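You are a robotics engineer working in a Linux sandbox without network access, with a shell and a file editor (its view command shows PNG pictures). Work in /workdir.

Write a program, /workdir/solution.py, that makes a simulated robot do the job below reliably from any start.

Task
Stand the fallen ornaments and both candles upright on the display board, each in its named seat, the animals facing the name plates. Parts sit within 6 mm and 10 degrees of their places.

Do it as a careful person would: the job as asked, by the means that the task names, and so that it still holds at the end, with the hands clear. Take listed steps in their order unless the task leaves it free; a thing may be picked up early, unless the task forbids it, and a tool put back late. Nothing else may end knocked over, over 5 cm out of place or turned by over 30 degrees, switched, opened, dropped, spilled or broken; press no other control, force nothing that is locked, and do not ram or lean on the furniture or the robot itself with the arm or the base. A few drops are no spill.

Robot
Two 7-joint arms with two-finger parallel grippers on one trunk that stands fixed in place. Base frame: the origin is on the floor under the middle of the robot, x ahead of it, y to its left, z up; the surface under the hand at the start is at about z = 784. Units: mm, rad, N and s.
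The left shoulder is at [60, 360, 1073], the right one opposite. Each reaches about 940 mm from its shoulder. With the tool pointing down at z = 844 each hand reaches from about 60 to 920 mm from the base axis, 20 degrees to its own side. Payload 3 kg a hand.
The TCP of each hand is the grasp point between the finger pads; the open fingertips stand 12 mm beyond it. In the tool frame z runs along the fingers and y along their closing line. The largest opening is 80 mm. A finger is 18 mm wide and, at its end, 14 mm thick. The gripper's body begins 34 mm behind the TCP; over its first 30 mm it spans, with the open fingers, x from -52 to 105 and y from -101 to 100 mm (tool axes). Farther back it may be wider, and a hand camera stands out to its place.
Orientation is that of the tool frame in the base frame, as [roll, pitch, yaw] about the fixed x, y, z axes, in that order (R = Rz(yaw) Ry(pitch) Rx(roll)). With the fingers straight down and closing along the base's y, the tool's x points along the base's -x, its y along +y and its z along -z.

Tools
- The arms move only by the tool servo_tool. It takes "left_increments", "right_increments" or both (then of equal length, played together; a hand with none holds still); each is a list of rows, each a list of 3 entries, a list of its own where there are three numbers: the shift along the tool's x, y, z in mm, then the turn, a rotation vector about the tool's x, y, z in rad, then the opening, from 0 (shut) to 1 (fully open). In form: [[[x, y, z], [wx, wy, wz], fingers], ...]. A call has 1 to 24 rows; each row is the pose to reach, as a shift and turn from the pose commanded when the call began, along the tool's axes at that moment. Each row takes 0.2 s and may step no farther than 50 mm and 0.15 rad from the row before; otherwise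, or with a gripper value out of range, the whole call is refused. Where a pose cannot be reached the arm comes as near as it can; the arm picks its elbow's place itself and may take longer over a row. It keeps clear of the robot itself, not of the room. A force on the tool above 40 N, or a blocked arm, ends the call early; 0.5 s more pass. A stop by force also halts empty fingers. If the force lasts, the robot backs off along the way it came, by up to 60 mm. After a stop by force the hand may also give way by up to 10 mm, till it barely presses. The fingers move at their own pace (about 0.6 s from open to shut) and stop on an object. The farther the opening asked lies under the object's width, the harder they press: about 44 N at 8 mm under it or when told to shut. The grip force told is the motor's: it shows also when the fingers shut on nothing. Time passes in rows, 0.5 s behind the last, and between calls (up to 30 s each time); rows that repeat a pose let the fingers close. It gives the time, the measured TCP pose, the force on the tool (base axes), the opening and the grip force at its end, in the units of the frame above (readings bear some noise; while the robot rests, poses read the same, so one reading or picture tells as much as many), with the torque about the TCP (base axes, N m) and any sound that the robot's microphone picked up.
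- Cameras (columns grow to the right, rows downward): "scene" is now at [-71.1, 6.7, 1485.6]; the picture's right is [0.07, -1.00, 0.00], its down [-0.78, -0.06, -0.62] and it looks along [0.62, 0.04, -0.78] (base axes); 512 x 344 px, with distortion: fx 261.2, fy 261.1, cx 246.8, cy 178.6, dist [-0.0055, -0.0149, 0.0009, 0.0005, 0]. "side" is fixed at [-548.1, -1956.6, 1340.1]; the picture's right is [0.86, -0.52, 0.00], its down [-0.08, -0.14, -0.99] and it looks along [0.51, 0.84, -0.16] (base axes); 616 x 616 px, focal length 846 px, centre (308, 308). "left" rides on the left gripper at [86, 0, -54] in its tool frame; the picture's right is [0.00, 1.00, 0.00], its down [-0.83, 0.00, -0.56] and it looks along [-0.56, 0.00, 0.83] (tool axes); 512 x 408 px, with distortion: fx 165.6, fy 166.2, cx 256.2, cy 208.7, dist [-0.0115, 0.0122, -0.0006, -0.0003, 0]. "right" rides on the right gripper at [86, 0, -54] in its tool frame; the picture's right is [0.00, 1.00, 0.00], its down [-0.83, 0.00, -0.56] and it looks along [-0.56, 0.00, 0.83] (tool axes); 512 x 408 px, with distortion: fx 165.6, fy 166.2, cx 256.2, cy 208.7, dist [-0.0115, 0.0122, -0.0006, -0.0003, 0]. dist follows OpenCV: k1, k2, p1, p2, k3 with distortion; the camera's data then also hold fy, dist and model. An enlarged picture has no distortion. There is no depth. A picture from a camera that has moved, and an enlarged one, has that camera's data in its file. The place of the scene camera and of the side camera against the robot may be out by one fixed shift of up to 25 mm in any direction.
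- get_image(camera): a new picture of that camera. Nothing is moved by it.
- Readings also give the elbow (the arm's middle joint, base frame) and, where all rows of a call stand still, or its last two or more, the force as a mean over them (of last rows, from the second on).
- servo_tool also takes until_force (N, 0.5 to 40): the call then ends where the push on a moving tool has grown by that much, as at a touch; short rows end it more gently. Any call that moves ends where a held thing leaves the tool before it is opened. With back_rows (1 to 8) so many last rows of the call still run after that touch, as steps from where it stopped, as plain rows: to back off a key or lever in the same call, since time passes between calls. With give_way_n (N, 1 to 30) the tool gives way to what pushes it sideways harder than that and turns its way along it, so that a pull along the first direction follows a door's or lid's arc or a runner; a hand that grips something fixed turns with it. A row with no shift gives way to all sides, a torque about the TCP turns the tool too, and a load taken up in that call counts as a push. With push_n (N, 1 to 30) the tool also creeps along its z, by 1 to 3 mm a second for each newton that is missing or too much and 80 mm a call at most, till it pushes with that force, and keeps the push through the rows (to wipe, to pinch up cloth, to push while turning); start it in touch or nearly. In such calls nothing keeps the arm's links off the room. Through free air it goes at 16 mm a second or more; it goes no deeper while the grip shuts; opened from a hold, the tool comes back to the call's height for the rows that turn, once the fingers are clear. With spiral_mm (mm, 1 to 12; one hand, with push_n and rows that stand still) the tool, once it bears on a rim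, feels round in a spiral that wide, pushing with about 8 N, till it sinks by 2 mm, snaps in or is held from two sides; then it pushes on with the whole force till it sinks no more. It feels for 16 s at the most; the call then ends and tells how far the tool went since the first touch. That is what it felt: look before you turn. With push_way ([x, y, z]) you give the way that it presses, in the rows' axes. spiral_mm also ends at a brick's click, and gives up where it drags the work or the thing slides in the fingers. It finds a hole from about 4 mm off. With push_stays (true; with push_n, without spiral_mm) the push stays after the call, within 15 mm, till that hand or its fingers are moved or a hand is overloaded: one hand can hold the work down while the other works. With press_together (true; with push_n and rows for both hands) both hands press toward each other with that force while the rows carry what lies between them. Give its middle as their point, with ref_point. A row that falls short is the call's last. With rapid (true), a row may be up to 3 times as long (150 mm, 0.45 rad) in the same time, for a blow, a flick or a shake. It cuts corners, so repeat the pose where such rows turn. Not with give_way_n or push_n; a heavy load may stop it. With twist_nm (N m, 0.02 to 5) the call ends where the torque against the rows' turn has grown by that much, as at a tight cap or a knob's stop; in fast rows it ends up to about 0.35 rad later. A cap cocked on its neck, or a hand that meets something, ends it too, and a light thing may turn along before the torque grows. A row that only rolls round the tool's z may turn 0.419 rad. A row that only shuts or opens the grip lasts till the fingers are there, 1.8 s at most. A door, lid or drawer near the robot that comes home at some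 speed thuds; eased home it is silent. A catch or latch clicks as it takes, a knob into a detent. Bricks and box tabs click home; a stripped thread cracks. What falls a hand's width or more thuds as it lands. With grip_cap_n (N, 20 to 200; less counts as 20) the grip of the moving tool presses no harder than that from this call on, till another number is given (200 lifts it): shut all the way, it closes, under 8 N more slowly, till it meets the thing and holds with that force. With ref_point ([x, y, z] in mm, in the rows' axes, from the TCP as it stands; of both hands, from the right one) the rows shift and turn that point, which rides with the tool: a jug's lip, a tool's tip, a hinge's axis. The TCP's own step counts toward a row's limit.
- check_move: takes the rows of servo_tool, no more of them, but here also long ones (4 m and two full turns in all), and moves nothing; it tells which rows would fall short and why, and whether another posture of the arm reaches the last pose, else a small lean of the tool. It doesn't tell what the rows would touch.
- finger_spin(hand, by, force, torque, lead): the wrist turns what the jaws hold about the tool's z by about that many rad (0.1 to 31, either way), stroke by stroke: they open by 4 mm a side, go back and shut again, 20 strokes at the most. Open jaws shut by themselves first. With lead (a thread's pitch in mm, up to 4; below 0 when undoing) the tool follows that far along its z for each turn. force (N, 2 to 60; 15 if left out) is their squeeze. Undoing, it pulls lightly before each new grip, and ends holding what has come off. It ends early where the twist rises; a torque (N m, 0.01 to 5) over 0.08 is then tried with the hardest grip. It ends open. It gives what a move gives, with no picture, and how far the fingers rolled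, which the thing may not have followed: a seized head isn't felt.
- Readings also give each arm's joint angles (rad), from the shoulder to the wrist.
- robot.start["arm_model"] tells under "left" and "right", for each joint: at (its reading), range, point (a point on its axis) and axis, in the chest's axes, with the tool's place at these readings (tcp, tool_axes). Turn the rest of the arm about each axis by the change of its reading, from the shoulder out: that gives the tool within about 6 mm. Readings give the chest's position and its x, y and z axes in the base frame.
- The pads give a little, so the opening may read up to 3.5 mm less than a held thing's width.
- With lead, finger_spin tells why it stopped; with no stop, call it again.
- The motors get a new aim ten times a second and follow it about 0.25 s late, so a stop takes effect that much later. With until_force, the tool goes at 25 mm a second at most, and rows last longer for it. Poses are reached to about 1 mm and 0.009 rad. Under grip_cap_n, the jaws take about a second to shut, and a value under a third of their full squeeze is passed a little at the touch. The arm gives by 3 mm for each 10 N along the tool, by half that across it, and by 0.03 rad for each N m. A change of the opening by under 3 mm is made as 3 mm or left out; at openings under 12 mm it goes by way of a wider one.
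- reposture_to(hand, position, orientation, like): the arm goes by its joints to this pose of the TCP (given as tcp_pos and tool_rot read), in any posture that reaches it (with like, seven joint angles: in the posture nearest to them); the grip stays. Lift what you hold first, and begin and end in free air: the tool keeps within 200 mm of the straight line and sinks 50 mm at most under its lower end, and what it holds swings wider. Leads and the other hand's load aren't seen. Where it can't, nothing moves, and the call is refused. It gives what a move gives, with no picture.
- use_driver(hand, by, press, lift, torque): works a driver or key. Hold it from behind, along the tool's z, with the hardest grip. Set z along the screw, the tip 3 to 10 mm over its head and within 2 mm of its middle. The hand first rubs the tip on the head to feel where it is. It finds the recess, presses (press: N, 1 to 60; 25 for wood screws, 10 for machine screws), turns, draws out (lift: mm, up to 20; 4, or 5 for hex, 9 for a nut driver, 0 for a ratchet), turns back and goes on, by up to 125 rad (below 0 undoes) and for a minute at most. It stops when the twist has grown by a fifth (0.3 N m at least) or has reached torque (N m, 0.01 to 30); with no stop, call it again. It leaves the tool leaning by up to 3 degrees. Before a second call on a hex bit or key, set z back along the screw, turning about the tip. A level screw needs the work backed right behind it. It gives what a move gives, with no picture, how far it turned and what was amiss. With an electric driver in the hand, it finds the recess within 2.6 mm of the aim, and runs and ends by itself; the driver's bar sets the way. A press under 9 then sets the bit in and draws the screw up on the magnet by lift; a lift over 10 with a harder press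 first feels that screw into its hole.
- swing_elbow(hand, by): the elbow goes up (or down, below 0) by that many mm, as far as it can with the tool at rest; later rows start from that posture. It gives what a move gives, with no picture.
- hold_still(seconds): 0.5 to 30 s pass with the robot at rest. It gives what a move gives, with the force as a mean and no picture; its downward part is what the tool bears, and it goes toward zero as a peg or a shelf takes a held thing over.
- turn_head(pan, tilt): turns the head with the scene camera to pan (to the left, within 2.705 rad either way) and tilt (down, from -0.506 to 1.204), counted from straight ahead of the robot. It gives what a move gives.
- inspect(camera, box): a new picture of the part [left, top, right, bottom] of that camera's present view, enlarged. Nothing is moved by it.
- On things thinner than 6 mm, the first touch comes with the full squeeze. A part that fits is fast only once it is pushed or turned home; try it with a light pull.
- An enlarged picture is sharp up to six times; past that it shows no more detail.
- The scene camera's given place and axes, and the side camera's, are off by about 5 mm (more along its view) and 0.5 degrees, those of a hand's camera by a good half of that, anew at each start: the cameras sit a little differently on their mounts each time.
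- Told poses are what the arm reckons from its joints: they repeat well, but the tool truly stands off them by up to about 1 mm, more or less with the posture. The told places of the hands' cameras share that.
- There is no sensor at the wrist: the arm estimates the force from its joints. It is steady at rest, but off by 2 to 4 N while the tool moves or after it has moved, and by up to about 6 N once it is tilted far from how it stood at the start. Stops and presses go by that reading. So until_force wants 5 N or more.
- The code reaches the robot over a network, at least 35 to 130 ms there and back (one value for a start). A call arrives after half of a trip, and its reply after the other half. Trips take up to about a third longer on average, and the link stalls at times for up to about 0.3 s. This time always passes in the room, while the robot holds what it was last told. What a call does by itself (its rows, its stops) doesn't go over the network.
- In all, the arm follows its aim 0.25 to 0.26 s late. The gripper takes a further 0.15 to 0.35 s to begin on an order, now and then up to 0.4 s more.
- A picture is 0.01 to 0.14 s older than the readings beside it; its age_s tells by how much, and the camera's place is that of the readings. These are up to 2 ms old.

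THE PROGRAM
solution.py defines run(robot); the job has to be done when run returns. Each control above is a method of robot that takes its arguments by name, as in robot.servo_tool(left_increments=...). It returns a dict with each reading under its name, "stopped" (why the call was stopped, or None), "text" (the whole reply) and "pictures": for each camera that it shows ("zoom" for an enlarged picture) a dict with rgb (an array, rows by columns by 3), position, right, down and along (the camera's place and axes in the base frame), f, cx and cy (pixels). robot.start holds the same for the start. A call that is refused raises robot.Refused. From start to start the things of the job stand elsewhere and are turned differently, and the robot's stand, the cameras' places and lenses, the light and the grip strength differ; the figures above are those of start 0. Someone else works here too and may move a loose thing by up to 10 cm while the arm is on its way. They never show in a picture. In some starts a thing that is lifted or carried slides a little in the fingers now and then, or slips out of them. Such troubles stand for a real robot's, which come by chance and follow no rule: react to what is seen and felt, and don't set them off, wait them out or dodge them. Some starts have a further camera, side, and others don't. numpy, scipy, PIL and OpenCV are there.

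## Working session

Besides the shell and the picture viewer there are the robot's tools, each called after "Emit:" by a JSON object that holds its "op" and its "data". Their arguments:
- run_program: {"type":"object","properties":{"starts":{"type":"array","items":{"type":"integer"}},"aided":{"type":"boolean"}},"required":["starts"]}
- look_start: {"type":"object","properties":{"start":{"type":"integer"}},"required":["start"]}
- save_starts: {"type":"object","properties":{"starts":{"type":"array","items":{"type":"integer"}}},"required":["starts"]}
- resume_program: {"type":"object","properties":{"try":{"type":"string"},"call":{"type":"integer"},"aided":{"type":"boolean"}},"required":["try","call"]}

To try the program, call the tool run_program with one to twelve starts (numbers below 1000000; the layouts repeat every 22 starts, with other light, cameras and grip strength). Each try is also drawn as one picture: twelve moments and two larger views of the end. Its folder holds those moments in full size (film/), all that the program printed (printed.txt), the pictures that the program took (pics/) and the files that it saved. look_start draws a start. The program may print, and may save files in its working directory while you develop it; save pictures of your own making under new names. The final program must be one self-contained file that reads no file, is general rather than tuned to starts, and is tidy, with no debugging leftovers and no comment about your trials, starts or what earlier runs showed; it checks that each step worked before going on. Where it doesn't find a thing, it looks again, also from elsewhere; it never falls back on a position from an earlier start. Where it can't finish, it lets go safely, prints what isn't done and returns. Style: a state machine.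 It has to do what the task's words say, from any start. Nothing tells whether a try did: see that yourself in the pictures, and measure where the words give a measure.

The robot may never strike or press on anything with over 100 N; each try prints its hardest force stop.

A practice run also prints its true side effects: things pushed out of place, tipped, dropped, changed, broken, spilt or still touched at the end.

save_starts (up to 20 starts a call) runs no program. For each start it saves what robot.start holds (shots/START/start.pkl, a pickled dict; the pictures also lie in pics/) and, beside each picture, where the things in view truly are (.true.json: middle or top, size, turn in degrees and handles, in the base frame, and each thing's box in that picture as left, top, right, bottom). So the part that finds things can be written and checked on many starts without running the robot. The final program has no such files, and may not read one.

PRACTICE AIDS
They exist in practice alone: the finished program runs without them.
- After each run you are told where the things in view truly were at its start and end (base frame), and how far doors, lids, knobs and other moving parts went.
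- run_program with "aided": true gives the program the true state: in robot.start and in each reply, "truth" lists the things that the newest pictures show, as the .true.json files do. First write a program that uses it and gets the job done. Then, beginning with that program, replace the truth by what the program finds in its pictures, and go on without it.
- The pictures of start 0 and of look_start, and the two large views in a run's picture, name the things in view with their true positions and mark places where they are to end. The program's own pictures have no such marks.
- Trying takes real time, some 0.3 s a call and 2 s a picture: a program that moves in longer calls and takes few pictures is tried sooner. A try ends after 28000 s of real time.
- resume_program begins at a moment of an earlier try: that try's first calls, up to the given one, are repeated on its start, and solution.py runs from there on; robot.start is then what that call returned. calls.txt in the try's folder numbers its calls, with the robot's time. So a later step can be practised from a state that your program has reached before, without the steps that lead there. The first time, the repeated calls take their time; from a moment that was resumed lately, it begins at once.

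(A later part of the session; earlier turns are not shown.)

```bash
cd /workdir; mkdir -p tools viz; cat > tools/summ.py <<'E'
import json,pickle,glob
for s in range(40):
    d=pickle.load(open(f'shots/{s}/start.pkl','rb'))
    th={}
    for f in glob.glob(f'shots/{s}/pics/*.true.json'):
        for t in json.load(open(f))['things']:
            th[(t['name'],tuple(t.get('centre',t.get('top',[0]))))]=t
    print('==',s,list(d['pictures']),'L',d['left_tcp_pos'],'R',d['right_tcp_pos'],'head',d['head pan, tilt'],'chest',d['chest position'])
    if s<22 or s in (22,23):
      for k,t in sorted(th.items()):
        if t['name'] in('lighter trigger',): continue
        print('   ',t['name'],t.get('centre'),t.get('size'),t.get('yaw'),t.get('tilt'),t.get('foot_top_z'))
E
python3 tools/summ.py
```

```text
== 0 ['scene', 'right', 'left', 'side'] L [289.0, 712.0, 1093.5] R [579.4, -329.9, 1093.1] head [0.072, 0.901] chest [0.1, 0.1, 1073.1]
    artificial flower pot [763.0, -325.0, 877.0] [278.0, 215.0, 326.0] -104.0 84 [752.0, 1001.0]
    candle snuffer [537.0, 608.0, 802.0] [204.0, 27.0, 36.0] -88.0 0 [784.0, 820.0]
    display board [518.0, -35.0, 792.0] [680.0, 130.0, 17.0] -90.0 0 [784.0, 801.0]
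    gas lighter [475.0, 762.0, 794.0] [235.0, 43.0, 20.0] -90.0 0 [784.0, 804.0]
    gold candle [795.0, -38.0, 815.0] [51.0, 51.0, 62.0] -87.0 0 [784.0, 846.0]
    gold candle [834.0, 128.0, 809.0] [51.0, 51.0, 62.0] -79.0 89 [780.0, 837.0]
    room spray bottle [678.0, 117.0, 806.0] [36.0, 36.0, 108.0] -84.0 90 [788.0, 824.0]
    sponge [615.0, 760.0, 800.0] None None None None
    toy lion [674.0, 228.0, 803.0] [102.0, 34.0, 62.0] 7.0 85 [783.0, 824.0]
    toy panda [678.0, 1.0, 807.0] [89.0, 36.0, 57.0] -1.0 103 [780.0, 833.0]
    toy rhino [680.0, -116.0, 809.0] [103.0, 40.0, 55.0] -170.0 119 [772.0, 845.0]
    toy tiger [858.0, -136.0, 801.0] [140.0, 35.0, 60.0] 158.0 87 [782.0, 820.0]
== 1 ['scene', 'right', 'left', 'side'] L [232.3, 743.2, 1027.1] R [541.7, -150.9, 1077.6] head [0.138, 0.881] chest [-0.1, 0.1, 1073.1]
    artificial flower pot [763.0, -225.0, 877.0] [278.0, 215.0, 326.0] -104.0 84 [752.0, 1001.0]
    candle snuffer [537.0, 708.0, 802.0] [204.0, 27.0, 36.0] -88.0 0 [784.0, 820.0]
    display board [518.0, 65.0, 792.0] [680.0, 130.0, 17.0] -90.0 0 [784.0, 801.0]
    flat tray [671.0, 153.0, 788.0] [460.0, 140.0, 9.0] -91.0 0 [784.0, 793.0]
    gas lighter [475.0, 862.0, 794.0] [235.0, 43.0, 20.0] -90.0 0 [784.0, 804.0]
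    gold candle [813.0, 97.0, 815.0] [51.0, 51.0, 62.0] -61.0 0 [784.0, 846.0]
    gold candle [840.0, 207.0, 809.0] [51.0, 51.0, 62.0] -89.0 89 [780.0, 837.0]
    room spray bottle [673.0, 214.0, 806.0] [36.0, 36.0, 108.0] -86.0 90 [788.0, 824.0]
    top desk drawer [389.0, 816.0, 647.0] None None None None
    toy lion [673.0, 326.0, 803.0] [102.0, 34.0, 62.0] 5.0 85 [783.0, 824.0]
    toy panda [670.0, 99.0, 807.0] [89.0, 36.0, 57.0] -3.0 103 [780.0, 833.0]
    toy rhino [668.0, -19.0, 809.0] [103.0, 40.0, 55.0] -172.0 119 [772.0, 845.0]
    toy tiger [852.0, -15.0, 801.0] [140.0, 35.0, 60.0] 171.0 87 [782.0, 820.0]
== 2 ['scene', 'right', 'left', 'side'] L [234.8, 741.9, 1097.0] R [513.0, -187.7, 1130.0] head [0.166, 0.864] chest [-0.0, 0.1, 1072.9]
    artificial flower pot [763.0, -225.0, 877.0] [278.0, 215.0, 326.0] -104.0 84 [752.0, 1001.0]
    candle snuffer [537.0, 708.0, 802.0] [204.0, 27.0, 36.0] -88.0 0 [784.0, 820.0]
    display board [518.0, 65.0, 792.0] [680.0, 130.0, 17.0] -90.0 0 [784.0, 801.0]
    gas lighter [475.0, 862.0, 794.0] [235.0, 43.0, 20.0] -90.0 0 [784.0, 804.0]
    gold candle [816.0, 81.0, 815.0] [51.0, 51.0, 62.0] -113.0 0 [784.0, 846.0]
    gold candle [822.0, 230.0, 809.0] [51.0, 51.0, 62.0] -84.0 89 [780.0, 837.0]
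    room spray bottle [681.0, 213.0, 806.0] [36.0, 36.0, 108.0] -84.0 90 [788.0, 824.0]
    toy lion [678.0, 325.0, 803.0] [102.0, 34.0, 62.0] 6.0 85 [783.0, 824.0]
    toy panda [680.0, 98.0, 807.0] [89.0, 36.0, 57.0] -1.0 103 [780.0, 833.0]
    toy rhino [681.0, -20.0, 809.0] [103.0, 40.0, 55.0] -171.0 119 [772.0, 845.0]
    toy tiger [851.0, -22.0, 801.0] [140.0, 35.0, 60.0] 164.0 87 [782.0, 820.0]
== 3 ['scene', 'right', 'left', 'side'] L [244.5, 737.1, 1116.4] R [516.6, -140.9, 1121.5] head [0.171, 0.881] chest [-0.0, -0.2, 1073.0]
    artificial flower pot [763.0, -225.0, 877.0] [278.0, 215.0, 326.0] -104.0 84 [752.0, 1001.0]
    candle snuffer [537.0, 709.0, 802.0] [204.0, 27.0, 36.0] -88.0 0 [784.0, 820.0]
    display board [518.0, 65.0, 792.0] [680.0, 130.0, 17.0] -90.0 0 [784.0, 801.0]
    gas lighter [475.0, 863.0, 794.0] [235.0, 43.0, 20.0] -90.0 0 [784.0, 804.0]
    gold candle [809.0, 63.0, 815.0] [51.0, 51.0, 62.0] -107.0 0 [784.0, 846.0]
    gold candle [833.0, 207.0, 809.0] [51.0, 51.0, 62.0] -86.0 89 [780.0, 837.0]
    room spray bottle [679.0, 190.0, 806.0] [36.0, 36.0, 108.0] -85.0 90 [788.0, 824.0]
    toy lion [677.0, 302.0, 803.0] [102.0, 34.0, 62.0] 6.0 85 [783.0, 824.0]
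    toy panda [677.0, 75.0, 807.0] [89.0, 36.0, 57.0] -2.0 103 [780.0, 833.0]
    toy rhino [677.0, -43.0, 809.0] [103.0, 40.0, 55.0] -171.0 119 [772.0, 845.0]
    toy tiger [852.0, -46.0, 801.0] [140.0, 35.0, 60.0] 165.0 87 [782.0, 820.0]
== 4 ['scene', 'right', 'left', 'side'] L [236.5, 741.2, 1097.3] R [508.4, -136.0, 1050.7] head [0.117, 0.887] chest [-0.0, 0.0, 1073.0]
    artificial flower pot [763.0, -225.0, 877.0] [278.0, 215.0, 326.0] -104.0 84 [752.0, 1001.0]
    candle snuffer [537.0, 708.0, 802.0] [204.0, 27.0, 36.0] -88.0 0 [784.0, 820.0]
    display board [518.0, 65.0, 792.0] [680.0, 130.0, 17.0] -90.0 0 [784.0, 801.0]
    flat tray [674.0, 126.0, 788.0] [460.0, 140.0, 9.0] -89.0 0 [784.0, 793.0]
    gas lighter [475.0, 862.0, 794.0] [235.0, 43.0, 20.0] -90.0 0 [784.0, 804.0]
    gold candle [823.0, 206.0, 809.0] [51.0, 51.0, 62.0] -110.0 89 [780.0, 837.0]
    gold candle [830.0, 116.0, 815.0] [51.0, 51.0, 62.0] -69.0 0 [784.0, 846.0]
    room spray bottle [675.0, 187.0, 806.0] [36.0, 36.0, 108.0] -84.0 90 [788.0, 824.0]
    toy lion [671.0, 299.0, 803.0] [102.0, 34.0, 62.0] 7.0 85 [783.0, 824.0]
    toy panda [675.0, 72.0, 807.0] [89.0, 36.0, 57.0] -1.0 103 [780.0, 833.0]
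    toy rhino [677.0, -45.0, 809.0] [103.0, 40.0, 55.0] -170.0 119 [772.0, 845.0]
    toy tiger [862.0, -24.0, 801.0] [140.0, 35.0, 60.0] 156.0 87 [782.0, 820.0]
== 5 ['scene', 'right', 'left', 'side'] L [243.2, 737.7, 1092.9] R [561.3, -215.6, 1114.3] head [0.045, 0.99] chest [-0.1, 0.0, 1072.9]
    artificial flower pot [763.0, -225.0, 877.0] [278.0, 215.0, 326.0] -104.0 84 [752.0, 1001.0]
    candle snuffer [537.0, 708.0, 802.0] [204.0, 27.0, 36.0] -88.0 0 [784.0, 820.0]
    display board [518.0, 65.0, 792.0] [680.0, 130.0, 17.0] -90.0 0 [784.0, 801.0]
    gas lighter [475.0, 862.0, 794.0] [235.0, 43.0, 20.0] -90.0 0 [784.0, 804.0]
    gold candle [798.0, 65.0, 815.0] [51.0, 51.0, 62.0] -94.0 0 [784.0, 846.0]
    gold candle [841.0, 238.0, 809.0] [51.0, 51.0, 62.0] -116.0 89 [780.0, 837.0]
    room spray bottle [677.0, 185.0, 806.0] [36.0, 36.0, 108.0] -84.0 90 [788.0, 824.0]
    toy lion [674.0, 297.0, 803.0] [102.0, 34.0, 62.0] 6.0 85 [783.0, 824.0]
    toy panda [677.0, 70.0, 807.0] [89.0, 36.0, 57.0] -1.0 103 [780.0, 833.0]
    toy rhino [678.0, -48.0, 809.0] [103.0, 40.0, 55.0] -171.0 119 [772.0, 845.0]
    toy tiger [869.0, -29.0, 801.0] [140.0, 35.0, 60.0] 165.0 87 [782.0, 820.0]
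== 6 ['scene', 'right', 'left', 'side'] L [240.5, 739.4, 1035.3] R [557.0, -128.6, 1108.1] head [0.108, 0.895] chest [0.1, -0.0, 1073.1]
    artificial flower pot [763.0, -225.0, 877.0] [278.0, 215.0, 326.0] -104.0 84 [752.0, 1001.0]
    candle snuffer [537.0, 709.0, 802.0] [204.0, 27.0, 36.0] -88.0 0 [784.0, 820.0]
    display board [518.0, 65.0, 792.0] [680.0, 130.0, 17.0] -90.0 0 [784.0, 801.0]
    flat tray [672.0, 130.0, 788.0] [460.0, 140.0, 9.0] -90.0 0 [784.0, 793.0]
    gas lighter [475.0, 863.0, 794.0] [235.0, 43.0, 20.0] -90.0 0 [784.0, 804.0]
    gold candle [812.0, 79.0, 815.0] [51.0, 51.0, 62.0] -52.0 0 [784.0, 846.0]
    gold candle [824.0, 162.0, 809.0] [51.0, 51.0, 62.0] -88.0 89 [780.0, 837.0]
    room spray bottle [674.0, 191.0, 806.0] [36.0, 36.0, 108.0] -85.0 90 [788.0, 824.0]
    top desk drawer [389.0, 816.0, 647.0] None None None None
    toy lion [672.0, 303.0, 803.0] [102.0, 34.0, 62.0] 6.0 85 [783.0, 824.0]
    toy panda [672.0, 75.0, 807.0] [89.0, 36.0, 57.0] -2.0 103 [780.0, 833.0]
    toy rhino [671.0, -42.0, 809.0] [103.0, 40.0, 55.0] -172.0 119 [772.0, 845.0]
    toy tiger [855.0, -24.0, 801.0] [140.0, 35.0, 60.0] 174.0 87 [782.0, 820.0]
== 7 ['scene', 'right', 'left', 'side'] L [234.9, 742.1, 1073.1] R [569.2, -235.9, 1087.3] head [0.134, 0.881] chest [-0.1, 0.1, 1073.1]
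    artificial flower pot [763.0, -225.0, 877.0] [278.0, 215.0, 326.0] -104.0 84 [752.0, 1001.0]
    candle snuffer [537.0, 708.0, 802.0] [204.0, 27.0, 36.0] -88.0 0 [784.0, 820.0]
    display board [518.0, 65.0, 792.0] [680.0, 130.0, 17.0] -90.0 0 [784.0, 801.0]
    gas lighter [475.0, 862.0, 794.0] [235.0, 43.0, 20.0] -90.0 0 [784.0, 804.0]
    gold candle [812.0, 201.0, 809.0] [51.0, 51.0, 62.0] -95.0 89 [780.0, 837.0]
    gold candle [821.0, 89.0, 815.0] [51.0, 51.0, 62.0] -62.0 0 [784.0, 846.0]
    room spray bottle [678.0, 211.0, 806.0] [36.0, 36.0, 108.0] -84.0 90 [788.0, 824.0]
    toy lion [674.0, 322.0, 803.0] [102.0, 34.0, 62.0] 7.0 85 [783.0, 824.0]
    toy panda [678.0, 95.0, 807.0] [89.0, 36.0, 57.0] -1.0 103 [780.0, 833.0]
    toy rhino [680.0, -22.0, 809.0] [103.0, 40.0, 55.0] -170.0 119 [772.0, 845.0]
    toy tiger [855.0, -26.0, 801.0] [140.0, 35.0, 60.0] 148.0 87 [782.0, 820.0]
== 8 ['scene', 'right', 'left', 'side'] L [238.3, 739.6, 1068.6] R [604.8, -222.9, 1100.0] head [0.122, 0.887] chest [-0.0, 0.1, 1073.0]
    artificial flower pot [763.0, -225.0, 877.0] [278.0, 215.0, 326.0] -104.0 84 [752.0, 1001.0]
    candle snuffer [537.0, 708.0, 802.0] [204.0, 27.0, 36.0] -88.0 0 [784.0, 820.0]
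    display board [518.0, 65.0, 792.0] [680.0, 130.0, 17.0] -90.0 0 [784.0, 801.0]
    gas lighter [475.0, 862.0, 794.0] [235.0, 43.0, 20.0] -90.0 0 [784.0, 804.0]
    gold candle [798.0, 73.0, 815.0] [51.0, 51.0, 62.0] -65.0 0 [784.0, 846.0]
    gold candle [800.0, 203.0, 809.0] [51.0, 51.0, 62.0] -98.0 89 [780.0, 837.0]
    room spray bottle [673.0, 205.0, 806.0] [36.0, 36.0, 108.0] -86.0 90 [788.0, 824.0]
    toy lion [672.0, 317.0, 803.0] [102.0, 34.0, 62.0] 5.0 85 [783.0, 824.0]
    toy panda [670.0, 90.0, 807.0] [89.0, 36.0, 57.0] -3.0 103 [780.0, 833.0]
    toy rhino [668.0, -28.0, 809.0] [103.0, 40.0, 55.0] -172.0 119 [772.0, 845.0]
    toy tiger [870.0, -36.0, 801.0] [140.0, 35.0, 60.0] 157.0 87 [782.0, 820.0]
== 9 ['scene', 'right', 'left', 'side'] L [242.0, 738.4, 1078.7] R [541.6, -164.7, 1053.4] head [0.112, 0.902] chest [0.2, -0.0, 1073.2]
    artificial flower pot [763.0, -225.0, 877.0] [278.0, 215.0, 326.0] -104.0 84 [752.0, 1001.0]
    candle snuffer [537.0, 708.0, 802.0] [204.0, 27.0, 36.0] -88.0 0 [784.0, 820.0]
    display board [518.0, 65.0, 792.0] [680.0, 130.0, 17.0] -90.0 0 [784.0, 801.0]
    flat tray [672.0, 130.0, 788.0] [460.0, 140.0, 9.0] -90.0 0 [784.0, 793.0]
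    gas lighter [475.0, 862.0, 794.0] [235.0, 43.0, 20.0] -90.0 0 [784.0, 804.0]
    gold candle [815.0, 79.0, 815.0] [51.0, 51.0, 62.0] -92.0 0 [784.0, 846.0]
    gold candle [816.0, 171.0, 809.0] [51.0, 51.0, 62.0] -53.0 89 [780.0, 837.0]
    room spray bottle [674.0, 191.0, 806.0] [36.0, 36.0, 108.0] -85.0 90 [788.0, 824.0]
    toy lion [672.0, 302.0, 803.0] [102.0, 34.0, 62.0] 6.0 85 [783.0, 824.0]
    toy panda [672.0, 75.0, 807.0] [89.0, 36.0, 57.0] -2.0 103 [780.0, 833.0]
    toy rhino [671.0, -42.0, 809.0] [103.0, 40.0, 55.0] -172.0 119 [772.0, 845.0]
    toy tiger [851.0, -45.0, 801.0] [140.0, 35.0, 60.0] 159.0 87 [782.0, 820.0]
== 10 ['scene', 'right', 'left', 'side'] L [231.9, 743.0, 1056.8] R [551.0, -162.4, 1123.8] head [0.101, 0.88] chest [0.0, 0.2, 1073.0]
    artificial flower pot [763.0, -225.0, 877.0] [278.0, 215.0, 326.0] -104.0 84 [752.0, 1001.0]
    candle snuffer [537.0, 708.0, 802.0] [204.0, 27.0, 36.0] -88.0 0 [784.0, 820.0]
    display board [518.0, 65.0, 792.0] [680.0, 130.0, 17.0] -90.0 0 [784.0, 801.0]
    gas lighter [475.0, 862.0, 794.0] [235.0, 43.0, 20.0] -90.0 0 [784.0, 804.0]
    gold candle [820.0, 112.0, 815.0] [51.0, 51.0, 62.0] -51.0 0 [784.0, 846.0]
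    gold candle [834.0, 201.0, 809.0] [51.0, 51.0, 62.0] -110.0 89 [780.0, 837.0]
    room spray bottle [674.0, 212.0, 806.0] [36.0, 36.0, 108.0] -86.0 90 [788.0, 824.0]
    top desk drawer [389.0, 816.0, 647.0] None None None None
    toy lion [673.0, 324.0, 803.0] [102.0, 34.0, 62.0] 5.0 85 [783.0, 824.0]
    toy panda [670.0, 97.0, 807.0] [89.0, 36.0, 57.0] -3.0 103 [780.0, 833.0]
    toy rhino [668.0, -20.0, 809.0] [103.0, 40.0, 55.0] -172.0 119 [772.0, 845.0]
    toy tiger [863.0, -28.0, 801.0] [140.0, 35.0, 60.0] 175.0 87 [782.0, 820.0]
== 11 ['scene', 'right', 'left', 'side'] L [243.6, 737.6, 1048.1] R [541.3, -168.3, 1109.5] head [0.127, 0.906] chest [0.1, -0.1, 1072.9]
    artificial flower pot [763.0, -225.0, 877.0] [278.0, 215.0, 326.0] -104.0 84 [752.0, 1001.0]
    candle snuffer [537.0, 708.0, 802.0] [204.0, 27.0, 36.0] -88.0 0 [784.0, 820.0]
    display board [518.0, 65.0, 792.0] [680.0, 130.0, 17.0] -90.0 0 [784.0, 801.0]
    gas lighter [475.0, 862.0, 794.0] [235.0, 43.0, 20.0] -90.0 0 [784.0, 804.0]
    gold candle [802.0, 240.0, 809.0] [51.0, 51.0, 62.0] -54.0 89 [780.0, 837.0]
    gold candle [813.0, 67.0, 815.0] [51.0, 51.0, 62.0] -100.0 0 [784.0, 846.0]
    room spray bottle [674.0, 191.0, 806.0] [36.0, 36.0, 108.0] -85.0 90 [788.0, 824.0]
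    top desk drawer [389.0, 816.0, 647.0] None None None None
    toy lion [672.0, 302.0, 803.0] [102.0, 34.0, 62.0] 6.0 85 [783.0, 824.0]
    toy panda [672.0, 75.0, 807.0] [89.0, 36.0, 57.0] -2.0 103 [780.0, 833.0]
    toy rhino [671.0, -42.0, 809.0] [103.0, 40.0, 55.0] -172.0 119 [772.0, 845.0]
    toy tiger [860.0, -46.0, 801.0] [140.0, 35.0, 60.0] 169.0 87 [782.0, 820.0]
== 12 ['scene', 'right', 'left', 'side'] L [620.3, 144.4, 1110.1] R [593.9, -350.1, 1050.8] head [0.021, 0.93] chest [0.0, 0.2, 1073.1]
    air freshener [877.0, 165.0, 890.0] [83.0, 68.0, 212.0] -89.0 0 [784.0, 996.0]
    air freshener lid [857.0, 164.0, 892.0] None None None None
    air freshener lid catch [867.0, 165.0, 992.0] None None None None
    artificial flower pot [763.0, -375.0, 877.0] [278.0, 215.0, 326.0] -104.0 84 [752.0, 1001.0]
    display board [518.0, -85.0, 792.0] [680.0, 130.0, 17.0] -90.0 0 [784.0, 801.0]
    flat tray [672.0, -20.0, 788.0] [460.0, 140.0, 9.0] -90.0 0 [784.0, 793.0]
    gold candle [792.0, -79.0, 815.0] [51.0, 51.0, 62.0] -85.0 0 [784.0, 846.0]
    gold candle [813.0, 4.0, 809.0] [51.0, 51.0, 62.0] -55.0 89 [780.0, 837.0]
    refill can [881.0, 164.0, 867.0] [52.0, 52.0, 141.0] -82.0 0 [797.0, 938.0]
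    room spray bottle [674.0, 41.0, 806.0] [36.0, 36.0, 108.0] -85.0 90 [788.0, 824.0]
    spray button [885.0, 165.0, 996.0] None None None None
    toy lion [672.0, 152.0, 803.0] [102.0, 34.0, 62.0] 6.0 85 [783.0, 824.0]
    toy panda [672.0, -75.0, 807.0] [89.0, 36.0, 57.0] -2.0 103 [780.0, 833.0]
    toy rhino [671.0, -192.0, 809.0] [103.0, 40.0, 55.0] -172.0 119 [772.0, 845.0]
    toy tiger [863.0, -181.0, 801.0] [140.0, 35.0, 60.0] 155.0 87 [782.0, 820.0]
== 13 ['scene', 'right', 'left', 'side'] L [550.7, 123.4, 1109.3] R [615.4, -268.0, 1103.6] head [0.024, 0.935] chest [0.0, 0.0, 1072.9]
    air freshener [899.0, 219.0, 890.0] [83.0, 68.0, 212.0] -80.0 0 [784.0, 996.0]
    air freshener lid [879.0, 216.0, 892.0] None None None None
    air freshener lid catch [889.0, 217.0, 992.0] None None None None
    artificial flower pot [763.0, -375.0, 877.0] [278.0, 215.0, 326.0] -104.0 84 [752.0, 1001.0]
    display board [518.0, -85.0, 792.0] [680.0, 130.0, 17.0] -90.0 0 [784.0, 801.0]
    flat tray [675.0, 12.0, 788.0] [460.0, 140.0, 9.0] -89.0 0 [784.0, 793.0]
    gold candle [797.0, -65.0, 815.0] [51.0, 51.0, 62.0] -86.0 0 [784.0, 846.0]
    gold candle [825.0, 90.0, 809.0] [51.0, 51.0, 62.0] -53.0 89 [780.0, 837.0]
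    refill can [903.0, 218.0, 867.0] [52.0, 52.0, 141.0] -74.0 0 [797.0, 938.0]
    room spray bottle [676.0, 73.0, 806.0] [36.0, 36.0, 108.0] -84.0 90 [788.0, 824.0]
    socket switch [941.0, -97.0, 854.0] None None None None
    spray button [906.0, 220.0, 996.0] None None None None
    toy lion [673.0, 185.0, 803.0] [102.0, 34.0, 62.0] 6.0 85 [783.0, 824.0]
    toy panda [676.0, -42.0, 807.0] [89.0, 36.0, 57.0] -1.0 103 [780.0, 833.0]
    toy rhino [677.0, -159.0, 809.0] [103.0, 40.0, 55.0] -171.0 119 [772.0, 845.0]
    toy tiger [852.0, -157.0, 801.0] [140.0, 35.0, 60.0] 168.0 87 [782.0, 820.0]
== 14 ['scene', 'right', 'left', 'side'] L [236.0, 741.3, 1073.2] R [550.4, -219.8, 1115.4] head [0.106, 0.915] chest [0.1, 0.1, 1073.0]
    artificial flower pot [763.0, -225.0, 877.0] [278.0, 215.0, 326.0] -104.0 84 [752.0, 1001.0]
    candle snuffer [537.0, 708.0, 802.0] [204.0, 27.0, 36.0] -88.0 0 [784.0, 820.0]
    display board [518.0, 65.0, 792.0] [680.0, 130.0, 17.0] -90.0 0 [784.0, 801.0]
    gas lighter [475.0, 862.0, 794.0] [235.0, 43.0, 20.0] -90.0 0 [784.0, 804.0]
    gold candle [815.0, 262.0, 809.0] [51.0, 51.0, 62.0] -74.0 89 [780.0, 837.0]
    gold candle [817.0, 109.0, 815.0] [51.0, 51.0, 62.0] -73.0 0 [784.0, 846.0]
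    room spray bottle [679.0, 197.0, 806.0] [36.0, 36.0, 108.0] -86.0 90 [788.0, 824.0]
    toy lion [679.0, 309.0, 803.0] [102.0, 34.0, 62.0] 5.0 85 [783.0, 824.0]
    toy panda [675.0, 82.0, 807.0] [89.0, 36.0, 57.0] -3.0 103 [780.0, 833.0]
    toy rhino [672.0, -35.0, 809.0] [103.0, 40.0, 55.0] -173.0 119 [772.0, 845.0]
    toy tiger [864.0, -30.0, 801.0] [140.0, 35.0, 60.0] 154.0 87 [782.0, 820.0]
== 15 ['scene', 'right', 'left', 'side'] L [233.1, 742.4, 1050.5] R [559.9, -125.1, 1045.4] head [0.166, 0.885] chest [0.1, 0.1, 1072.9]
    artificial flower pot [763.0, -225.0, 877.0] [278.0, 215.0, 326.0] -104.0 84 [752.0, 1001.0]
    candle snuffer [537.0, 708.0, 802.0] [204.0, 27.0, 36.0] -88.0 0 [784.0, 820.0]
    display board [518.0, 65.0, 792.0] [680.0, 130.0, 17.0] -90.0 0 [784.0, 801.0]
    flat tray [672.0, 130.0, 788.0] [460.0, 140.0, 9.0] -90.0 0 [784.0, 793.0]
    gas lighter [475.0, 862.0, 794.0] [235.0, 43.0, 20.0] -90.0 0 [784.0, 804.0]
    gold candle [801.0, 108.0, 815.0] [51.0, 51.0, 62.0] -96.0 0 [784.0, 846.0]
    gold candle [806.0, 221.0, 809.0] [51.0, 51.0, 62.0] -82.0 89 [780.0, 837.0]
    room spray bottle [674.0, 191.0, 806.0] [36.0, 36.0, 108.0] -85.0 90 [788.0, 824.0]
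    top desk drawer [389.0, 816.0, 647.0] None None None None
    toy lion [672.0, 302.0, 803.0] [102.0, 34.0, 62.0] 6.0 85 [783.0, 824.0]
    toy panda [672.0, 75.0, 807.0] [89.0, 36.0, 57.0] -2.0 103 [780.0, 833.0]
    toy rhino [671.0, -42.0, 809.0] [103.0, 40.0, 55.0] -172.0 119 [772.0, 845.0]
    toy tiger [857.0, 9.0, 801.0] [140.0, 35.0, 60.0] 174.0 87 [782.0, 820.0]
== 16 ['scene', 'right', 'left', 'side'] L [242.7, 737.8, 1085.3] R [611.5, -165.5, 1083.3] head [0.091, 0.922] chest [0.1, 0.1, 1073.1]
    artificial flower pot [763.0, -225.0, 877.0] [278.0, 215.0, 326.0] -104.0 84 [752.0, 1001.0]
    candle snuffer [537.0, 708.0, 802.0] [204.0, 27.0, 36.0] -88.0 0 [784.0, 820.0]
    display board [518.0, 65.0, 792.0] [680.0, 130.0, 17.0] -90.0 0 [784.0, 801.0]
    flat tray [672.0, 130.0, 788.0] [460.0, 140.0, 9.0] -90.0 0 [784.0, 793.0]
    gas lighter [475.0, 862.0, 794.0] [235.0, 43.0, 20.0] -90.0 0 [784.0, 804.0]
    gold candle [816.0, 75.0, 815.0] [51.0, 51.0, 62.0] -74.0 0 [784.0, 846.0]
    gold candle [824.0, 199.0, 809.0] [51.0, 51.0, 62.0] -89.0 89 [780.0, 837.0]
    room spray bottle [674.0, 191.0, 806.0] [36.0, 36.0, 108.0] -85.0 90 [788.0, 824.0]
    toy lion [672.0, 302.0, 803.0] [102.0, 34.0, 62.0] 6.0 85 [783.0, 824.0]
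    toy panda [672.0, 75.0, 807.0] [89.0, 36.0, 57.0] -2.0 103 [780.0, 833.0]
    toy rhino [671.0, -42.0, 809.0] [103.0, 40.0, 55.0] -172.0 119 [772.0, 845.0]
    toy tiger [852.0, -52.0, 801.0] [140.0, 35.0, 60.0] 171.0 87 [782.0, 820.0]
== 17 ['scene', 'right', 'left', 'side'] L [241.4, 738.9, 1084.2] R [533.0, -197.8, 1124.0] head [0.117, 0.902] chest [-0.1, -0.0, 1073.1]
    artificial flower pot [763.0, -225.0, 877.0] [278.0, 215.0, 326.0] -104.0 84 [752.0, 1001.0]
    candle snuffer [537.0, 708.0, 802.0] [204.0, 27.0, 36.0] -88.0 0 [784.0, 820.0]
    display board [518.0, 65.0, 792.0] [680.0, 130.0, 17.0] -90.0 0 [784.0, 801.0]
    gas lighter [475.0, 862.0, 794.0] [235.0, 43.0, 20.0] -90.0 0 [784.0, 804.0]
    gold candle [811.0, 63.0, 815.0] [51.0, 51.0, 62.0] -82.0 0 [784.0, 846.0]
    gold candle [839.0, 149.0, 809.0] [51.0, 51.0, 62.0] -82.0 89 [780.0, 837.0]
    room spray bottle [681.0, 198.0, 806.0] [36.0, 36.0, 108.0] -86.0 90 [788.0, 824.0]
    toy lion [681.0, 310.0, 803.0] [102.0, 34.0, 62.0] 5.0 85 [783.0, 824.0]
    toy panda [677.0, 83.0, 807.0] [89.0, 36.0, 57.0] -3.0 103 [780.0, 833.0]
    toy rhino [674.0, -34.0, 809.0] [103.0, 40.0, 55.0] -173.0 119 [772.0, 845.0]
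    toy tiger [860.0, -35.0, 801.0] [140.0, 35.0, 60.0] 162.0 87 [782.0, 820.0]
== 18 ['scene', 'right', 'left', 'side'] L [264.6, 726.2, 1069.2] R [626.4, -193.6, 1113.9] head [0.122, 0.895] chest [0.1, -0.1, 1072.9]
    artificial flower pot [763.0, -275.0, 877.0] [278.0, 215.0, 326.0] -104.0 84 [752.0, 1001.0]
    candle snuffer [537.0, 658.0, 802.0] [204.0, 27.0, 36.0] -88.0 0 [784.0, 820.0]
    display board [518.0, 15.0, 792.0] [680.0, 130.0, 17.0] -90.0 0 [784.0, 801.0]
    flat tray [672.0, 80.0, 788.0] [460.0, 140.0, 9.0] -90.0 0 [784.0, 793.0]
    gas lighter [475.0, 812.0, 794.0] [235.0, 43.0, 20.0] -90.0 0 [784.0, 804.0]
    gold candle [792.0, 58.0, 815.0] [51.0, 51.0, 62.0] -86.0 0 [784.0, 846.0]
    gold candle [836.0, 146.0, 809.0] [51.0, 51.0, 62.0] -91.0 89 [780.0, 837.0]
    room spray bottle [674.0, 141.0, 806.0] [36.0, 36.0, 108.0] -85.0 90 [788.0, 824.0]
    top desk drawer [389.0, 766.0, 647.0] None None None None
    toy lion [672.0, 252.0, 803.0] [102.0, 34.0, 62.0] 6.0 85 [783.0, 824.0]
    toy panda [672.0, 25.0, 807.0] [89.0, 36.0, 57.0] -2.0 103 [780.0, 833.0]
    toy rhino [671.0, -92.0, 809.0] [103.0, 40.0, 55.0] -172.0 119 [772.0, 845.0]
    toy tiger [872.0, -87.0, 801.0] [140.0, 35.0, 60.0] 167.0 87 [782.0, 820.0]
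== 19 ['scene', 'right', 'left', 'side'] L [212.0, 751.9, 1036.1] R [584.2, -107.6, 1102.2] head [0.173, 0.892] chest [-0.1, 0.1, 1072.9]
    artificial flower pot [763.0, -175.0, 877.0] [278.0, 215.0, 326.0] -104.0 84 [752.0, 1001.0]
    candle snuffer [537.0, 758.0, 802.0] [204.0, 27.0, 36.0] -88.0 0 [784.0, 820.0]
    display board [518.0, 115.0, 792.0] [680.0, 130.0, 17.0] -90.0 0 [784.0, 801.0]
    flat tray [680.0, 177.0, 788.0] [460.0, 140.0, 9.0] -90.0 0 [784.0, 793.0]
    gas lighter [475.0, 912.0, 794.0] [235.0, 43.0, 20.0] -90.0 0 [784.0, 804.0]
    gold candle [793.0, 157.0, 815.0] [51.0, 51.0, 62.0] -89.0 0 [784.0, 846.0]
    gold candle [806.0, 238.0, 809.0] [51.0, 51.0, 62.0] -84.0 89 [780.0, 837.0]
    room spray bottle [682.0, 238.0, 806.0] [36.0, 36.0, 108.0] -85.0 90 [788.0, 824.0]
    top desk drawer [389.0, 866.0, 647.0] None None None None
    toy lion [681.0, 350.0, 803.0] [102.0, 34.0, 62.0] 6.0 85 [783.0, 824.0]
    toy panda [680.0, 123.0, 807.0] [89.0, 36.0, 57.0] -2.0 103 [780.0, 833.0]
    toy rhino [679.0, 5.0, 809.0] [103.0, 40.0, 55.0] -172.0 119 [772.0, 845.0]
    toy tiger [853.0, 14.0, 801.0] [140.0, 35.0, 60.0] 168.0 87 [782.0, 820.0]
== 20 ['scene', 'right', 'left', 'side'] L [316.2, 692.2, 1036.2] R [523.5, -334.9, 1122.8] head [0.047, 0.904] chest [0.1, 0.0, 1073.1]
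    artificial flower pot [763.0, -375.0, 877.0] [278.0, 215.0, 326.0] -104.0 84 [752.0, 1001.0]
    candle snuffer [537.0, 558.0, 802.0] [204.0, 27.0, 36.0] -88.0 0 [784.0, 820.0]
    display board [518.0, -85.0, 792.0] [680.0, 130.0, 17.0] -90.0 0 [784.0, 801.0]
    gas lighter [475.0, 712.0, 794.0] [235.0, 43.0, 20.0] -90.0 0 [784.0, 804.0]
    gold candle [786.0, -62.0, 815.0] [51.0, 51.0, 62.0] -86.0 0 [784.0, 846.0]
    gold candle [823.0, 64.0, 809.0] [51.0, 51.0, 62.0] -65.0 89 [780.0, 837.0]
    mug [625.0, 855.0, 831.0] [116.0, 78.0, 95.0] -160.0 0 [784.0, 879.0]
    refill can [670.0, 600.0, 854.0] [52.0, 52.0, 141.0] -80.0 0 [784.0, 925.0]
    room spray bottle [674.0, 41.0, 806.0] [36.0, 36.0, 108.0] -85.0 90 [788.0, 824.0]
    sponge [615.0, 710.0, 800.0] None None None None
    top desk drawer [389.0, 666.0, 647.0] None None None None
    toy lion [672.0, 152.0, 803.0] [102.0, 34.0, 62.0] 6.0 85 [783.0, 824.0]
    toy panda [672.0, -75.0, 807.0] [89.0, 36.0, 57.0] -2.0 103 [780.0, 833.0]
    toy rhino [671.0, -192.0, 809.0] [103.0, 40.0, 55.0] -172.0 119 [772.0, 845.0]
    toy tiger [857.0, -184.0, 801.0] [140.0, 35.0, 60.0] 163.0 87 [782.0, 820.0]
== 21 ['scene', 'right', 'left', 'side'] L [235.9, 741.5, 1123.0] R [588.6, -204.5, 1121.2] head [0.091, 0.911] chest [-0.2, -0.2, 1072.8]
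    artificial flower pot [763.0, -225.0, 877.0] [278.0, 215.0, 326.0] -104.0 84 [752.0, 1001.0]
    candle snuffer [537.0, 708.0, 802.0] [204.0, 27.0, 36.0] -88.0 0 [784.0, 820.0]
    display board [518.0, 65.0, 792.0] [680.0, 130.0, 17.0] -90.0 0 [784.0, 801.0]
    gas lighter [475.0, 862.0, 794.0] [235.0, 43.0, 20.0] -90.0 0 [784.0, 804.0]
    gold candle [799.0, 116.0, 815.0] [51.0, 51.0, 62.0] -87.0 0 [784.0, 846.0]
    gold candle [828.0, 243.0, 809.0] [51.0, 51.0, 62.0] -49.0 89 [780.0, 837.0]
    room spray bottle [674.0, 191.0, 806.0] [36.0, 36.0, 108.0] -85.0 90 [788.0, 824.0]
    toy lion [672.0, 302.0, 803.0] [102.0, 34.0, 62.0] 6.0 85 [783.0, 824.0]
    toy panda [672.0, 75.0, 807.0] [89.0, 36.0, 57.0] -2.0 103 [780.0, 833.0]
    toy rhino [671.0, -42.0, 809.0] [103.0, 40.0, 55.0] -172.0 119 [772.0, 845.0]
    toy tiger [868.0, -25.0, 801.0] [140.0, 35.0, 60.0] 154.0 87 [782.0, 820.0]
== 22 ['scene', 'right', 'left', 'side'] L [289.1, 711.8, 1089.7] R [560.3, -267.6, 1032.2] head [-0.003, 0.934] chest [-0.0, -0.1, 1072.9]
    artificial flower pot [763.0, -325.0, 877.0] [278.0, 215.0, 326.0] -104.0 84 [752.0, 1001.0]
    candle snuffer [537.0, 608.0, 802.0] [204.0, 27.0, 36.0] -88.0 0 [784.0, 820.0]
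    display board [518.0, -35.0, 792.0] [680.0, 130.0, 17.0] -90.0 0 [784.0, 801.0]
    flat tray [677.0, 56.0, 788.0] [460.0, 140.0, 9.0] -89.0 0 [784.0, 793.0]
    gas lighter [475.0, 762.0, 794.0] [235.0, 43.0, 20.0] -90.0 0 [784.0, 804.0]
    gold candle [795.0, -38.0, 815.0] [51.0, 51.0, 62.0] -87.0 0 [784.0, 846.0]
    gold candle [834.0, 128.0, 809.0] [51.0, 51.0, 62.0] -79.0 89 [780.0, 837.0]
    room spray bottle [678.0, 117.0, 806.0] [36.0, 36.0, 108.0] -84.0 90 [788.0, 824.0]
    sponge [615.0, 760.0, 800.0] None None None None
    toy lion [674.0, 228.0, 803.0] [102.0, 34.0, 62.0] 7.0 85 [783.0, 824.0]
    toy panda [678.0, 1.0, 807.0] [89.0, 36.0, 57.0] -1.0 103 [780.0, 833.0]
    toy rhino [680.0, -116.0, 809.0] [103.0, 40.0, 55.0] -170.0 119 [772.0, 845.0]
    toy tiger [858.0, -136.0, 801.0] [140.0, 35.0, 60.0] 158.0 87 [782.0, 820.0]
== 23 ['scene', 'right', 'left', 'side'] L [231.8, 743.1, 1099.9] R [512.8, -196.8, 1127.1] head [0.077, 0.915] chest [0.0, 0.1, 1073.0]
    artificial flower pot [763.0, -225.0, 877.0] [278.0, 215.0, 326.0] -104.0 84 [752.0, 1001.0]
    candle snuffer [537.0, 708.0, 802.0] [204.0, 27.0, 36.0] -88.0 0 [784.0, 820.0]
    display board [518.0, 65.0, 792.0] [680.0, 130.0, 17.0] -90.0 0 [784.0, 801.0]
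    gas lighter [475.0, 862.0, 794.0] [235.0, 43.0, 20.0] -90.0 0 [784.0, 804.0]
    gold candle [813.0, 97.0, 815.0] [51.0, 51.0, 62.0] -61.0 0 [784.0, 846.0]
    gold candle [840.0, 207.0, 809.0] [51.0, 51.0, 62.0] -89.0 89 [780.0, 837.0]
    room spray bottle [673.0, 214.0, 806.0] [36.0, 36.0, 108.0] -86.0 90 [788.0, 824.0]
    toy lion [673.0, 326.0, 803.0] [102.0, 34.0, 62.0] 5.0 85 [783.0, 824.0]
    toy panda [670.0, 99.0, 807.0] [89.0, 36.0, 57.0] -3.0 103 [780.0, 833.0]
    toy rhino [668.0, -19.0, 809.0] [103.0, 40.0, 55.0] -172.0 119 [772.0, 845.0]
    toy tiger [852.0, -15.0, 801.0] [140.0, 35.0, 60.0] 171.0 87 [782.0, 820.0]
== 24 ['scene', 'right', 'left', 'side'] L [234.6, 741.9, 1079.7] R [564.7, -226.1, 1083.9] head [0.134, 0.878] chest [-0.1, 0.0, 1073.0]
== 25 ['scene', 'right', 'left', 'side'] L [244.4, 737.1, 1125.1] R [585.8, -268.7, 1030.6] head [0.086, 0.925] chest [0.0, -0.0, 1073.0]
== 26 ['scene', 'right', 'left', 'side'] L [235.7, 740.9, 1037.6] R [659.3, -176.1, 1062.6] head [0.093, 0.909] chest [0.2, 0.1, 1073.0]
== 27 ['scene', 'right', 'left', 'side'] L [243.2, 737.8, 1111.1] R [615.3, -247.9, 1088.4] head [0.075, 0.901] chest [-0.0, 0.1, 1072.9]
== 28 ['scene', 'right', 'left', 'side'] L [240.0, 739.2, 1101.0] R [585.5, -252.8, 1059.6] head [0.094, 0.909] chest [0.1, -0.0, 1073.0]
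== 29 ['scene', 'right', 'left', 'side'] L [234.5, 741.7, 1094.7] R [577.6, -135.1, 1062.1] head [0.124, 0.888] chest [-0.1, 0.0, 1073.0]
== 30 ['scene', 'right', 'left', 'side'] L [238.4, 740.1, 1104.4] R [494.6, -137.3, 1074.7] head [0.119, 0.892] chest [-0.0, 0.0, 1072.9]
== 31 ['scene', 'right', 'left', 'side'] L [242.3, 738.5, 1091.0] R [617.1, -192.9, 1031.5] head [0.154, 0.881] chest [-0.1, -0.1, 1072.8]
== 32 ['scene', 'right', 'left', 'side'] L [232.2, 743.8, 1031.0] R [595.6, -249.7, 1116.8] head [0.152, 0.873] chest [0.1, -0.0, 1072.9]
== 33 ['scene', 'right', 'left', 'side'] L [243.5, 737.8, 1063.1] R [535.4, -143.7, 1127.8] head [0.124, 0.887] chest [0.1, -0.0, 1072.9]
== 34 ['scene', 'right', 'left', 'side'] L [460.8, 152.3, 1099.4] R [570.7, -311.3, 1050.8] head [0.033, 0.915] chest [0.1, -0.1, 1073.1]
== 35 ['scene', 'right', 'left', 'side'] L [527.4, 171.1, 1097.8] R [494.9, -331.5, 1133.7] head [0.037, 0.929] chest [0.0, -0.1, 1072.9]
== 36 ['scene', 'right', 'left', 'side'] L [235.5, 741.5, 1074.5] R [616.3, -257.6, 1066.3] head [0.113, 0.902] chest [-0.0, 0.0, 1073.0]
== 37 ['scene', 'right', 'left', 'side'] L [233.0, 742.5, 1046.7] R [563.6, -128.8, 1027.0] head [0.113, 0.887] chest [0.1, 0.2, 1072.8]
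== 38 ['scene', 'right', 'left', 'side'] L [243.2, 738.1, 1041.3] R [539.1, -193.0, 1062.1] head [0.11, 0.913] chest [-0.1, -0.1, 1073.2]
== 39 ['scene', 'right', 'left', 'side'] L [241.3, 738.7, 1037.0] R [489.5, -164.9, 1119.2] head [0.159, 0.887] chest [0.0, 0.0, 1073.1]
```

```bash
cd /workdir; cat > tools/mont.py <<'E'
import pickle,sys,cv2,numpy as np
ims=[]
for s in [0,1,12,13,19,20]:
    d=pickle.load(open(f'shots/{s}/start.pkl','rb'))
    im=d['pictures']['scene']['rgb'][:,:,::-1].copy()
    cv2.putText(im,str(s),(5,20),0,0.7,(0,255,255),2)
    ims.append(im)
cv2.imwrite('viz/m.png',np.vstack([np.hstack(ims[:3]),np.hstack(ims[3:])]))
E
python3 tools/mont.py
```

```text
(no output)
```

View /workdir/viz/m.png

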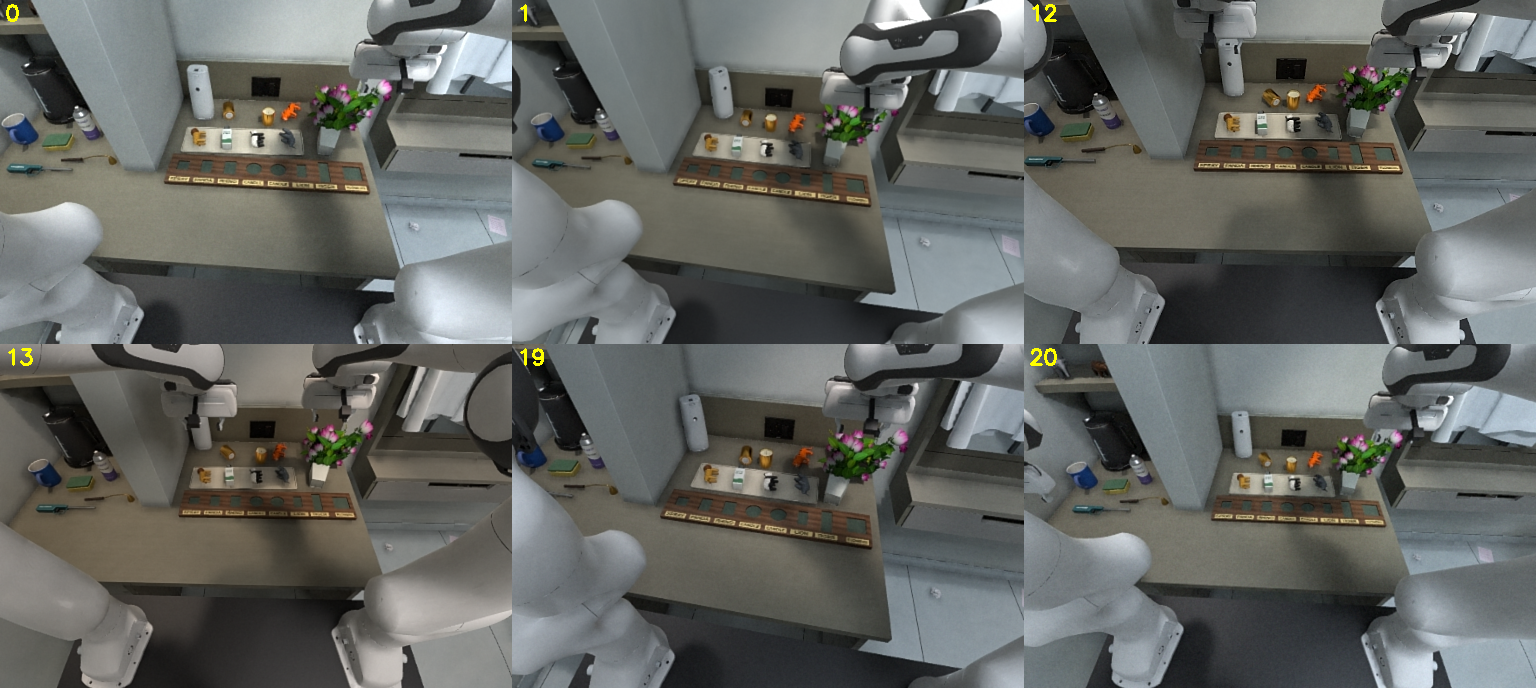

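```bash
cd /workdir; cat > solution.py <<'E'
import pickle, numpy as np
def run(robot):
    print([m for m in dir(robot) if not m.startswith('_')])
    print(robot.start.keys())
    for t in robot.start.get('truth',[]): print(t)
    r=robot.inspect(camera='scene',box=[150,60,410,220])
    print(r['text']); print({k:(v if k!='rgb' else v.shape) for k,v in r['pictures']['zoom'].items()})
    r=robot.inspect(camera='scene',box=[160,140,270,200])
    print({k:(v if k!='rgb' else v.shape) for k,v in r['pictures']['zoom'].items()})
    r=robot.inspect(camera='scene',box=[290,70,400,170])
    print({k:(v if k!='rgb' else v.shape) for k,v in r['pictures']['zoom'].items()})
    r=robot.inspect(camera='right',box=[170,140,340,310])
    print({k:(v if k!='rgb' else v.shape) for k,v in r['pictures']['zoom'].items()})
    r=robot.inspect(camera='side',box=[200,260,500,460])
    print({k:(v if k!='rgb' else v.shape) for k,v in r['pictures']['zoom'].items()})
    r=robot.servo_tool(right_increments=[[[0,0,-10],[0,0,0],1]])
    print(r['text'],r.keys(),r['pictures'].keys())
    r=robot.check_move(right_increments=[[[-500,0,0],[0,1.5,0],1]])
    print(r['text'],r.keys())
E
```

```text
(no output)
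```

Emit:
{"op": "run_program", "data": {"starts": [0], "aided": true}}

```text
start 0: the program ran to its end; ended at 1 s after 7 calls; force stops 0; side effects: none; picture: runs/004_start0/film.png
truly, at the start (base frame, mm): room spray bottle middle [678.0, 117.0, 806.0], turned -84.0 degrees; toy panda middle [678.0, 1.0, 807.0], turned -1.0 degrees; toy rhino middle [680.0, -116.0, 809.0], turned -170.0 degrees; gold candle middle [834.0, 128.0, 809.0], turned -79.0 degrees; gold candle middle [795.0, -38.0, 815.0], turned -87.0 degrees; toy lion middle [674.0, 228.0, 803.0], turned 7.0 degrees; toy tiger middle [858.0, -136.0, 801.0], turned 158.0 degrees; artificial flower pot middle [763.0, -325.0, 877.0], turned -104.0 degrees; lighter trigger middle [472.0, 793.0, 794.0], slid to -0.0 (shut 0.0, open 7.0); gas lighter middle [475.0, 762.0, 794.0], turned -90.0 degrees; candle snuffer middle [537.0, 608.0, 802.0], turned -88.0 degrees; display board middle [518.0, -35.0, 792.0], turned -90.0 degrees; sponge middle [615.0, 760.0, 800.0]
truly, at the end (base frame, mm): room spray bottle middle [678.0, 117.0, 806.0], turned -84.0 degrees; toy panda middle [678.0, 1.0, 807.0], turned -1.0 degrees; toy rhino middle [680.0, -116.0, 809.0], turned -170.0 degrees; gold candle middle [834.0, 128.0, 809.0], turned -79.0 degrees; gold candle middle [795.0, -38.0, 815.0], turned -87.0 degrees; toy lion middle [674.0, 228.0, 803.0], turned 7.0 degrees; toy tiger middle [858.0, -136.0, 801.0], turned 158.0 degrees; artificial flower pot middle [763.0, -325.0, 877.0], turned -104.0 degrees; lighter trigger middle [472.0, 793.0, 794.0], slid to -0.0 (shut 0.0, open 7.0); gas lighter middle [475.0, 762.0, 794.0], turned -90.0 degrees; candle snuffer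 middle [537.0, 608.0, 802.0], turned -88.0 degrees; display board middle [518.0, -35.0, 792.0], turned -90.0 degrees; sponge middle [615.0, 760.0, 800.0]
truly, parts that move: lighter trigger slides from 0 (shut) to 7 (open) mm: -0 at the start, -0 to -0 on the way, -0 at the end
 -0.9974,  0.    ]), 'down': array([-0.7821, -0.0566, -0.6206]), 'along': array([ 0.6189,  0.0448, -0.7842]), 'f': 1214.1, 'cx': 404.0, 'cy': 213.0, 'age_s': 0.084, 'rgb': (346, 512, 3)}
{'position': array([ -71.1,    6.7, 1485.6]), 'right': array([ 0.0722, -0.9974,  0.    ]), 'down': array([-0.7821, -0.0566, -0.6206]), 'along': array([ 0.6189,  0.0448, -0.7842]), 'f': 894.2, 'cx': -82.0, 'cy': 374.9, 'age_s': 0.088, 'rgb': (346, 512, 3)}
{'position': array([ 493.7, -330.6, 1148.5]), 'right': array([-8.e-04,  1.e+00, -3.e-04]), 'down': array([8.275e-01, 8.000e-04, 5.614e-01]), 'along': array([ 5.614e-01,  1.000e-04, -8.275e-01]), 'f': 399.1, 'cx': 258.7, 'cy': 165.2, 'age_s': 0.086, 'rgb': (410, 512, 3)}
{'position': array([ -548.1, -1956.6,  1340.1]), 'right': array([ 0.8562, -0.5167,  0.    ]), 'down': array([-0.0849, -0.1406, -0.9864]), 'along': array([ 0.5097,  0.8445, -0.1642]), 'f': 1737.6, 'cx': 221.8, 'cy': 201.2, 'age_s': 0.093, 'rgb': (616, 616, 3)}
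time_s: 1.1
left_tcp_pos: [289.1, 711.9, 1093.5]
left_tool_rot: [3.141, 0.0, 3.141]
left_contact_force: [0.3, 0.1, 0.1]
left_wrist_torque: [-0.03, 0.0, -0.04]
left_width: 80.0
left_gripper_force: 0.1
left_joint angles: [-0.946, -0.407, -0.044, 2.435, -0.019, 1.115, -0.977]
left_elbow: [27.8, 321.9, 1395.9]
right_tcp_pos: [579.7, -329.8, 1102.9]
right_tool_rot: [3.141, -0.002, -3.141]
right_contact_force: [0.7, 1.1, -0.7]
right_wrist_torque: [-0.1, 0.3, -0.06]
right_width: 80.0
right_gripper_force: 0.1
right_joint angles: [0.019, -0.103, 0.037, 2.105, 0.005, 1.141, 0.054]
right_elbow: [108.9, -355.9, 1395.9]
right joints allow a turn about the tool's z of: [1.92, -3.665]
chest position: [0.2, 0.1, 1073.1]
chest axes: [[1.0, 0.0, -0.0001], [0.0, 1.0, 0.0], [0.0001, 0.0, 1.0]]
head pan, tilt: [0.072, 0.901] dict_keys(['stopped', 'text', 'time_s', 'left_tcp_pos', 'left_tool_rot', 'left_contact_force', 'left_wrist_torque', 'left_width', 'left_gripper_force', 'left_joint angles', 'left_elbow', 'right_tcp_pos', 'right_tool_rot', 'right_contact_force', 'right_wrist_torque', 'right_width', 'right_gripper_force', 'right_joint angles', 'right_elbow', "right joints allow a turn about the tool's z of", 'chest position', 'chest axes', 'head pan, tilt', 'truth', 'pictures']) dict_keys([])
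right hand would fall short: row 1 (row 1: the arm is stretched; short by 355.0 mm and 1.065 rad; no clear posture reaches the last pose from here) dict_keys(['stopped', 'text', 'right hand would fall short', 'truth', 'pictures'])
```

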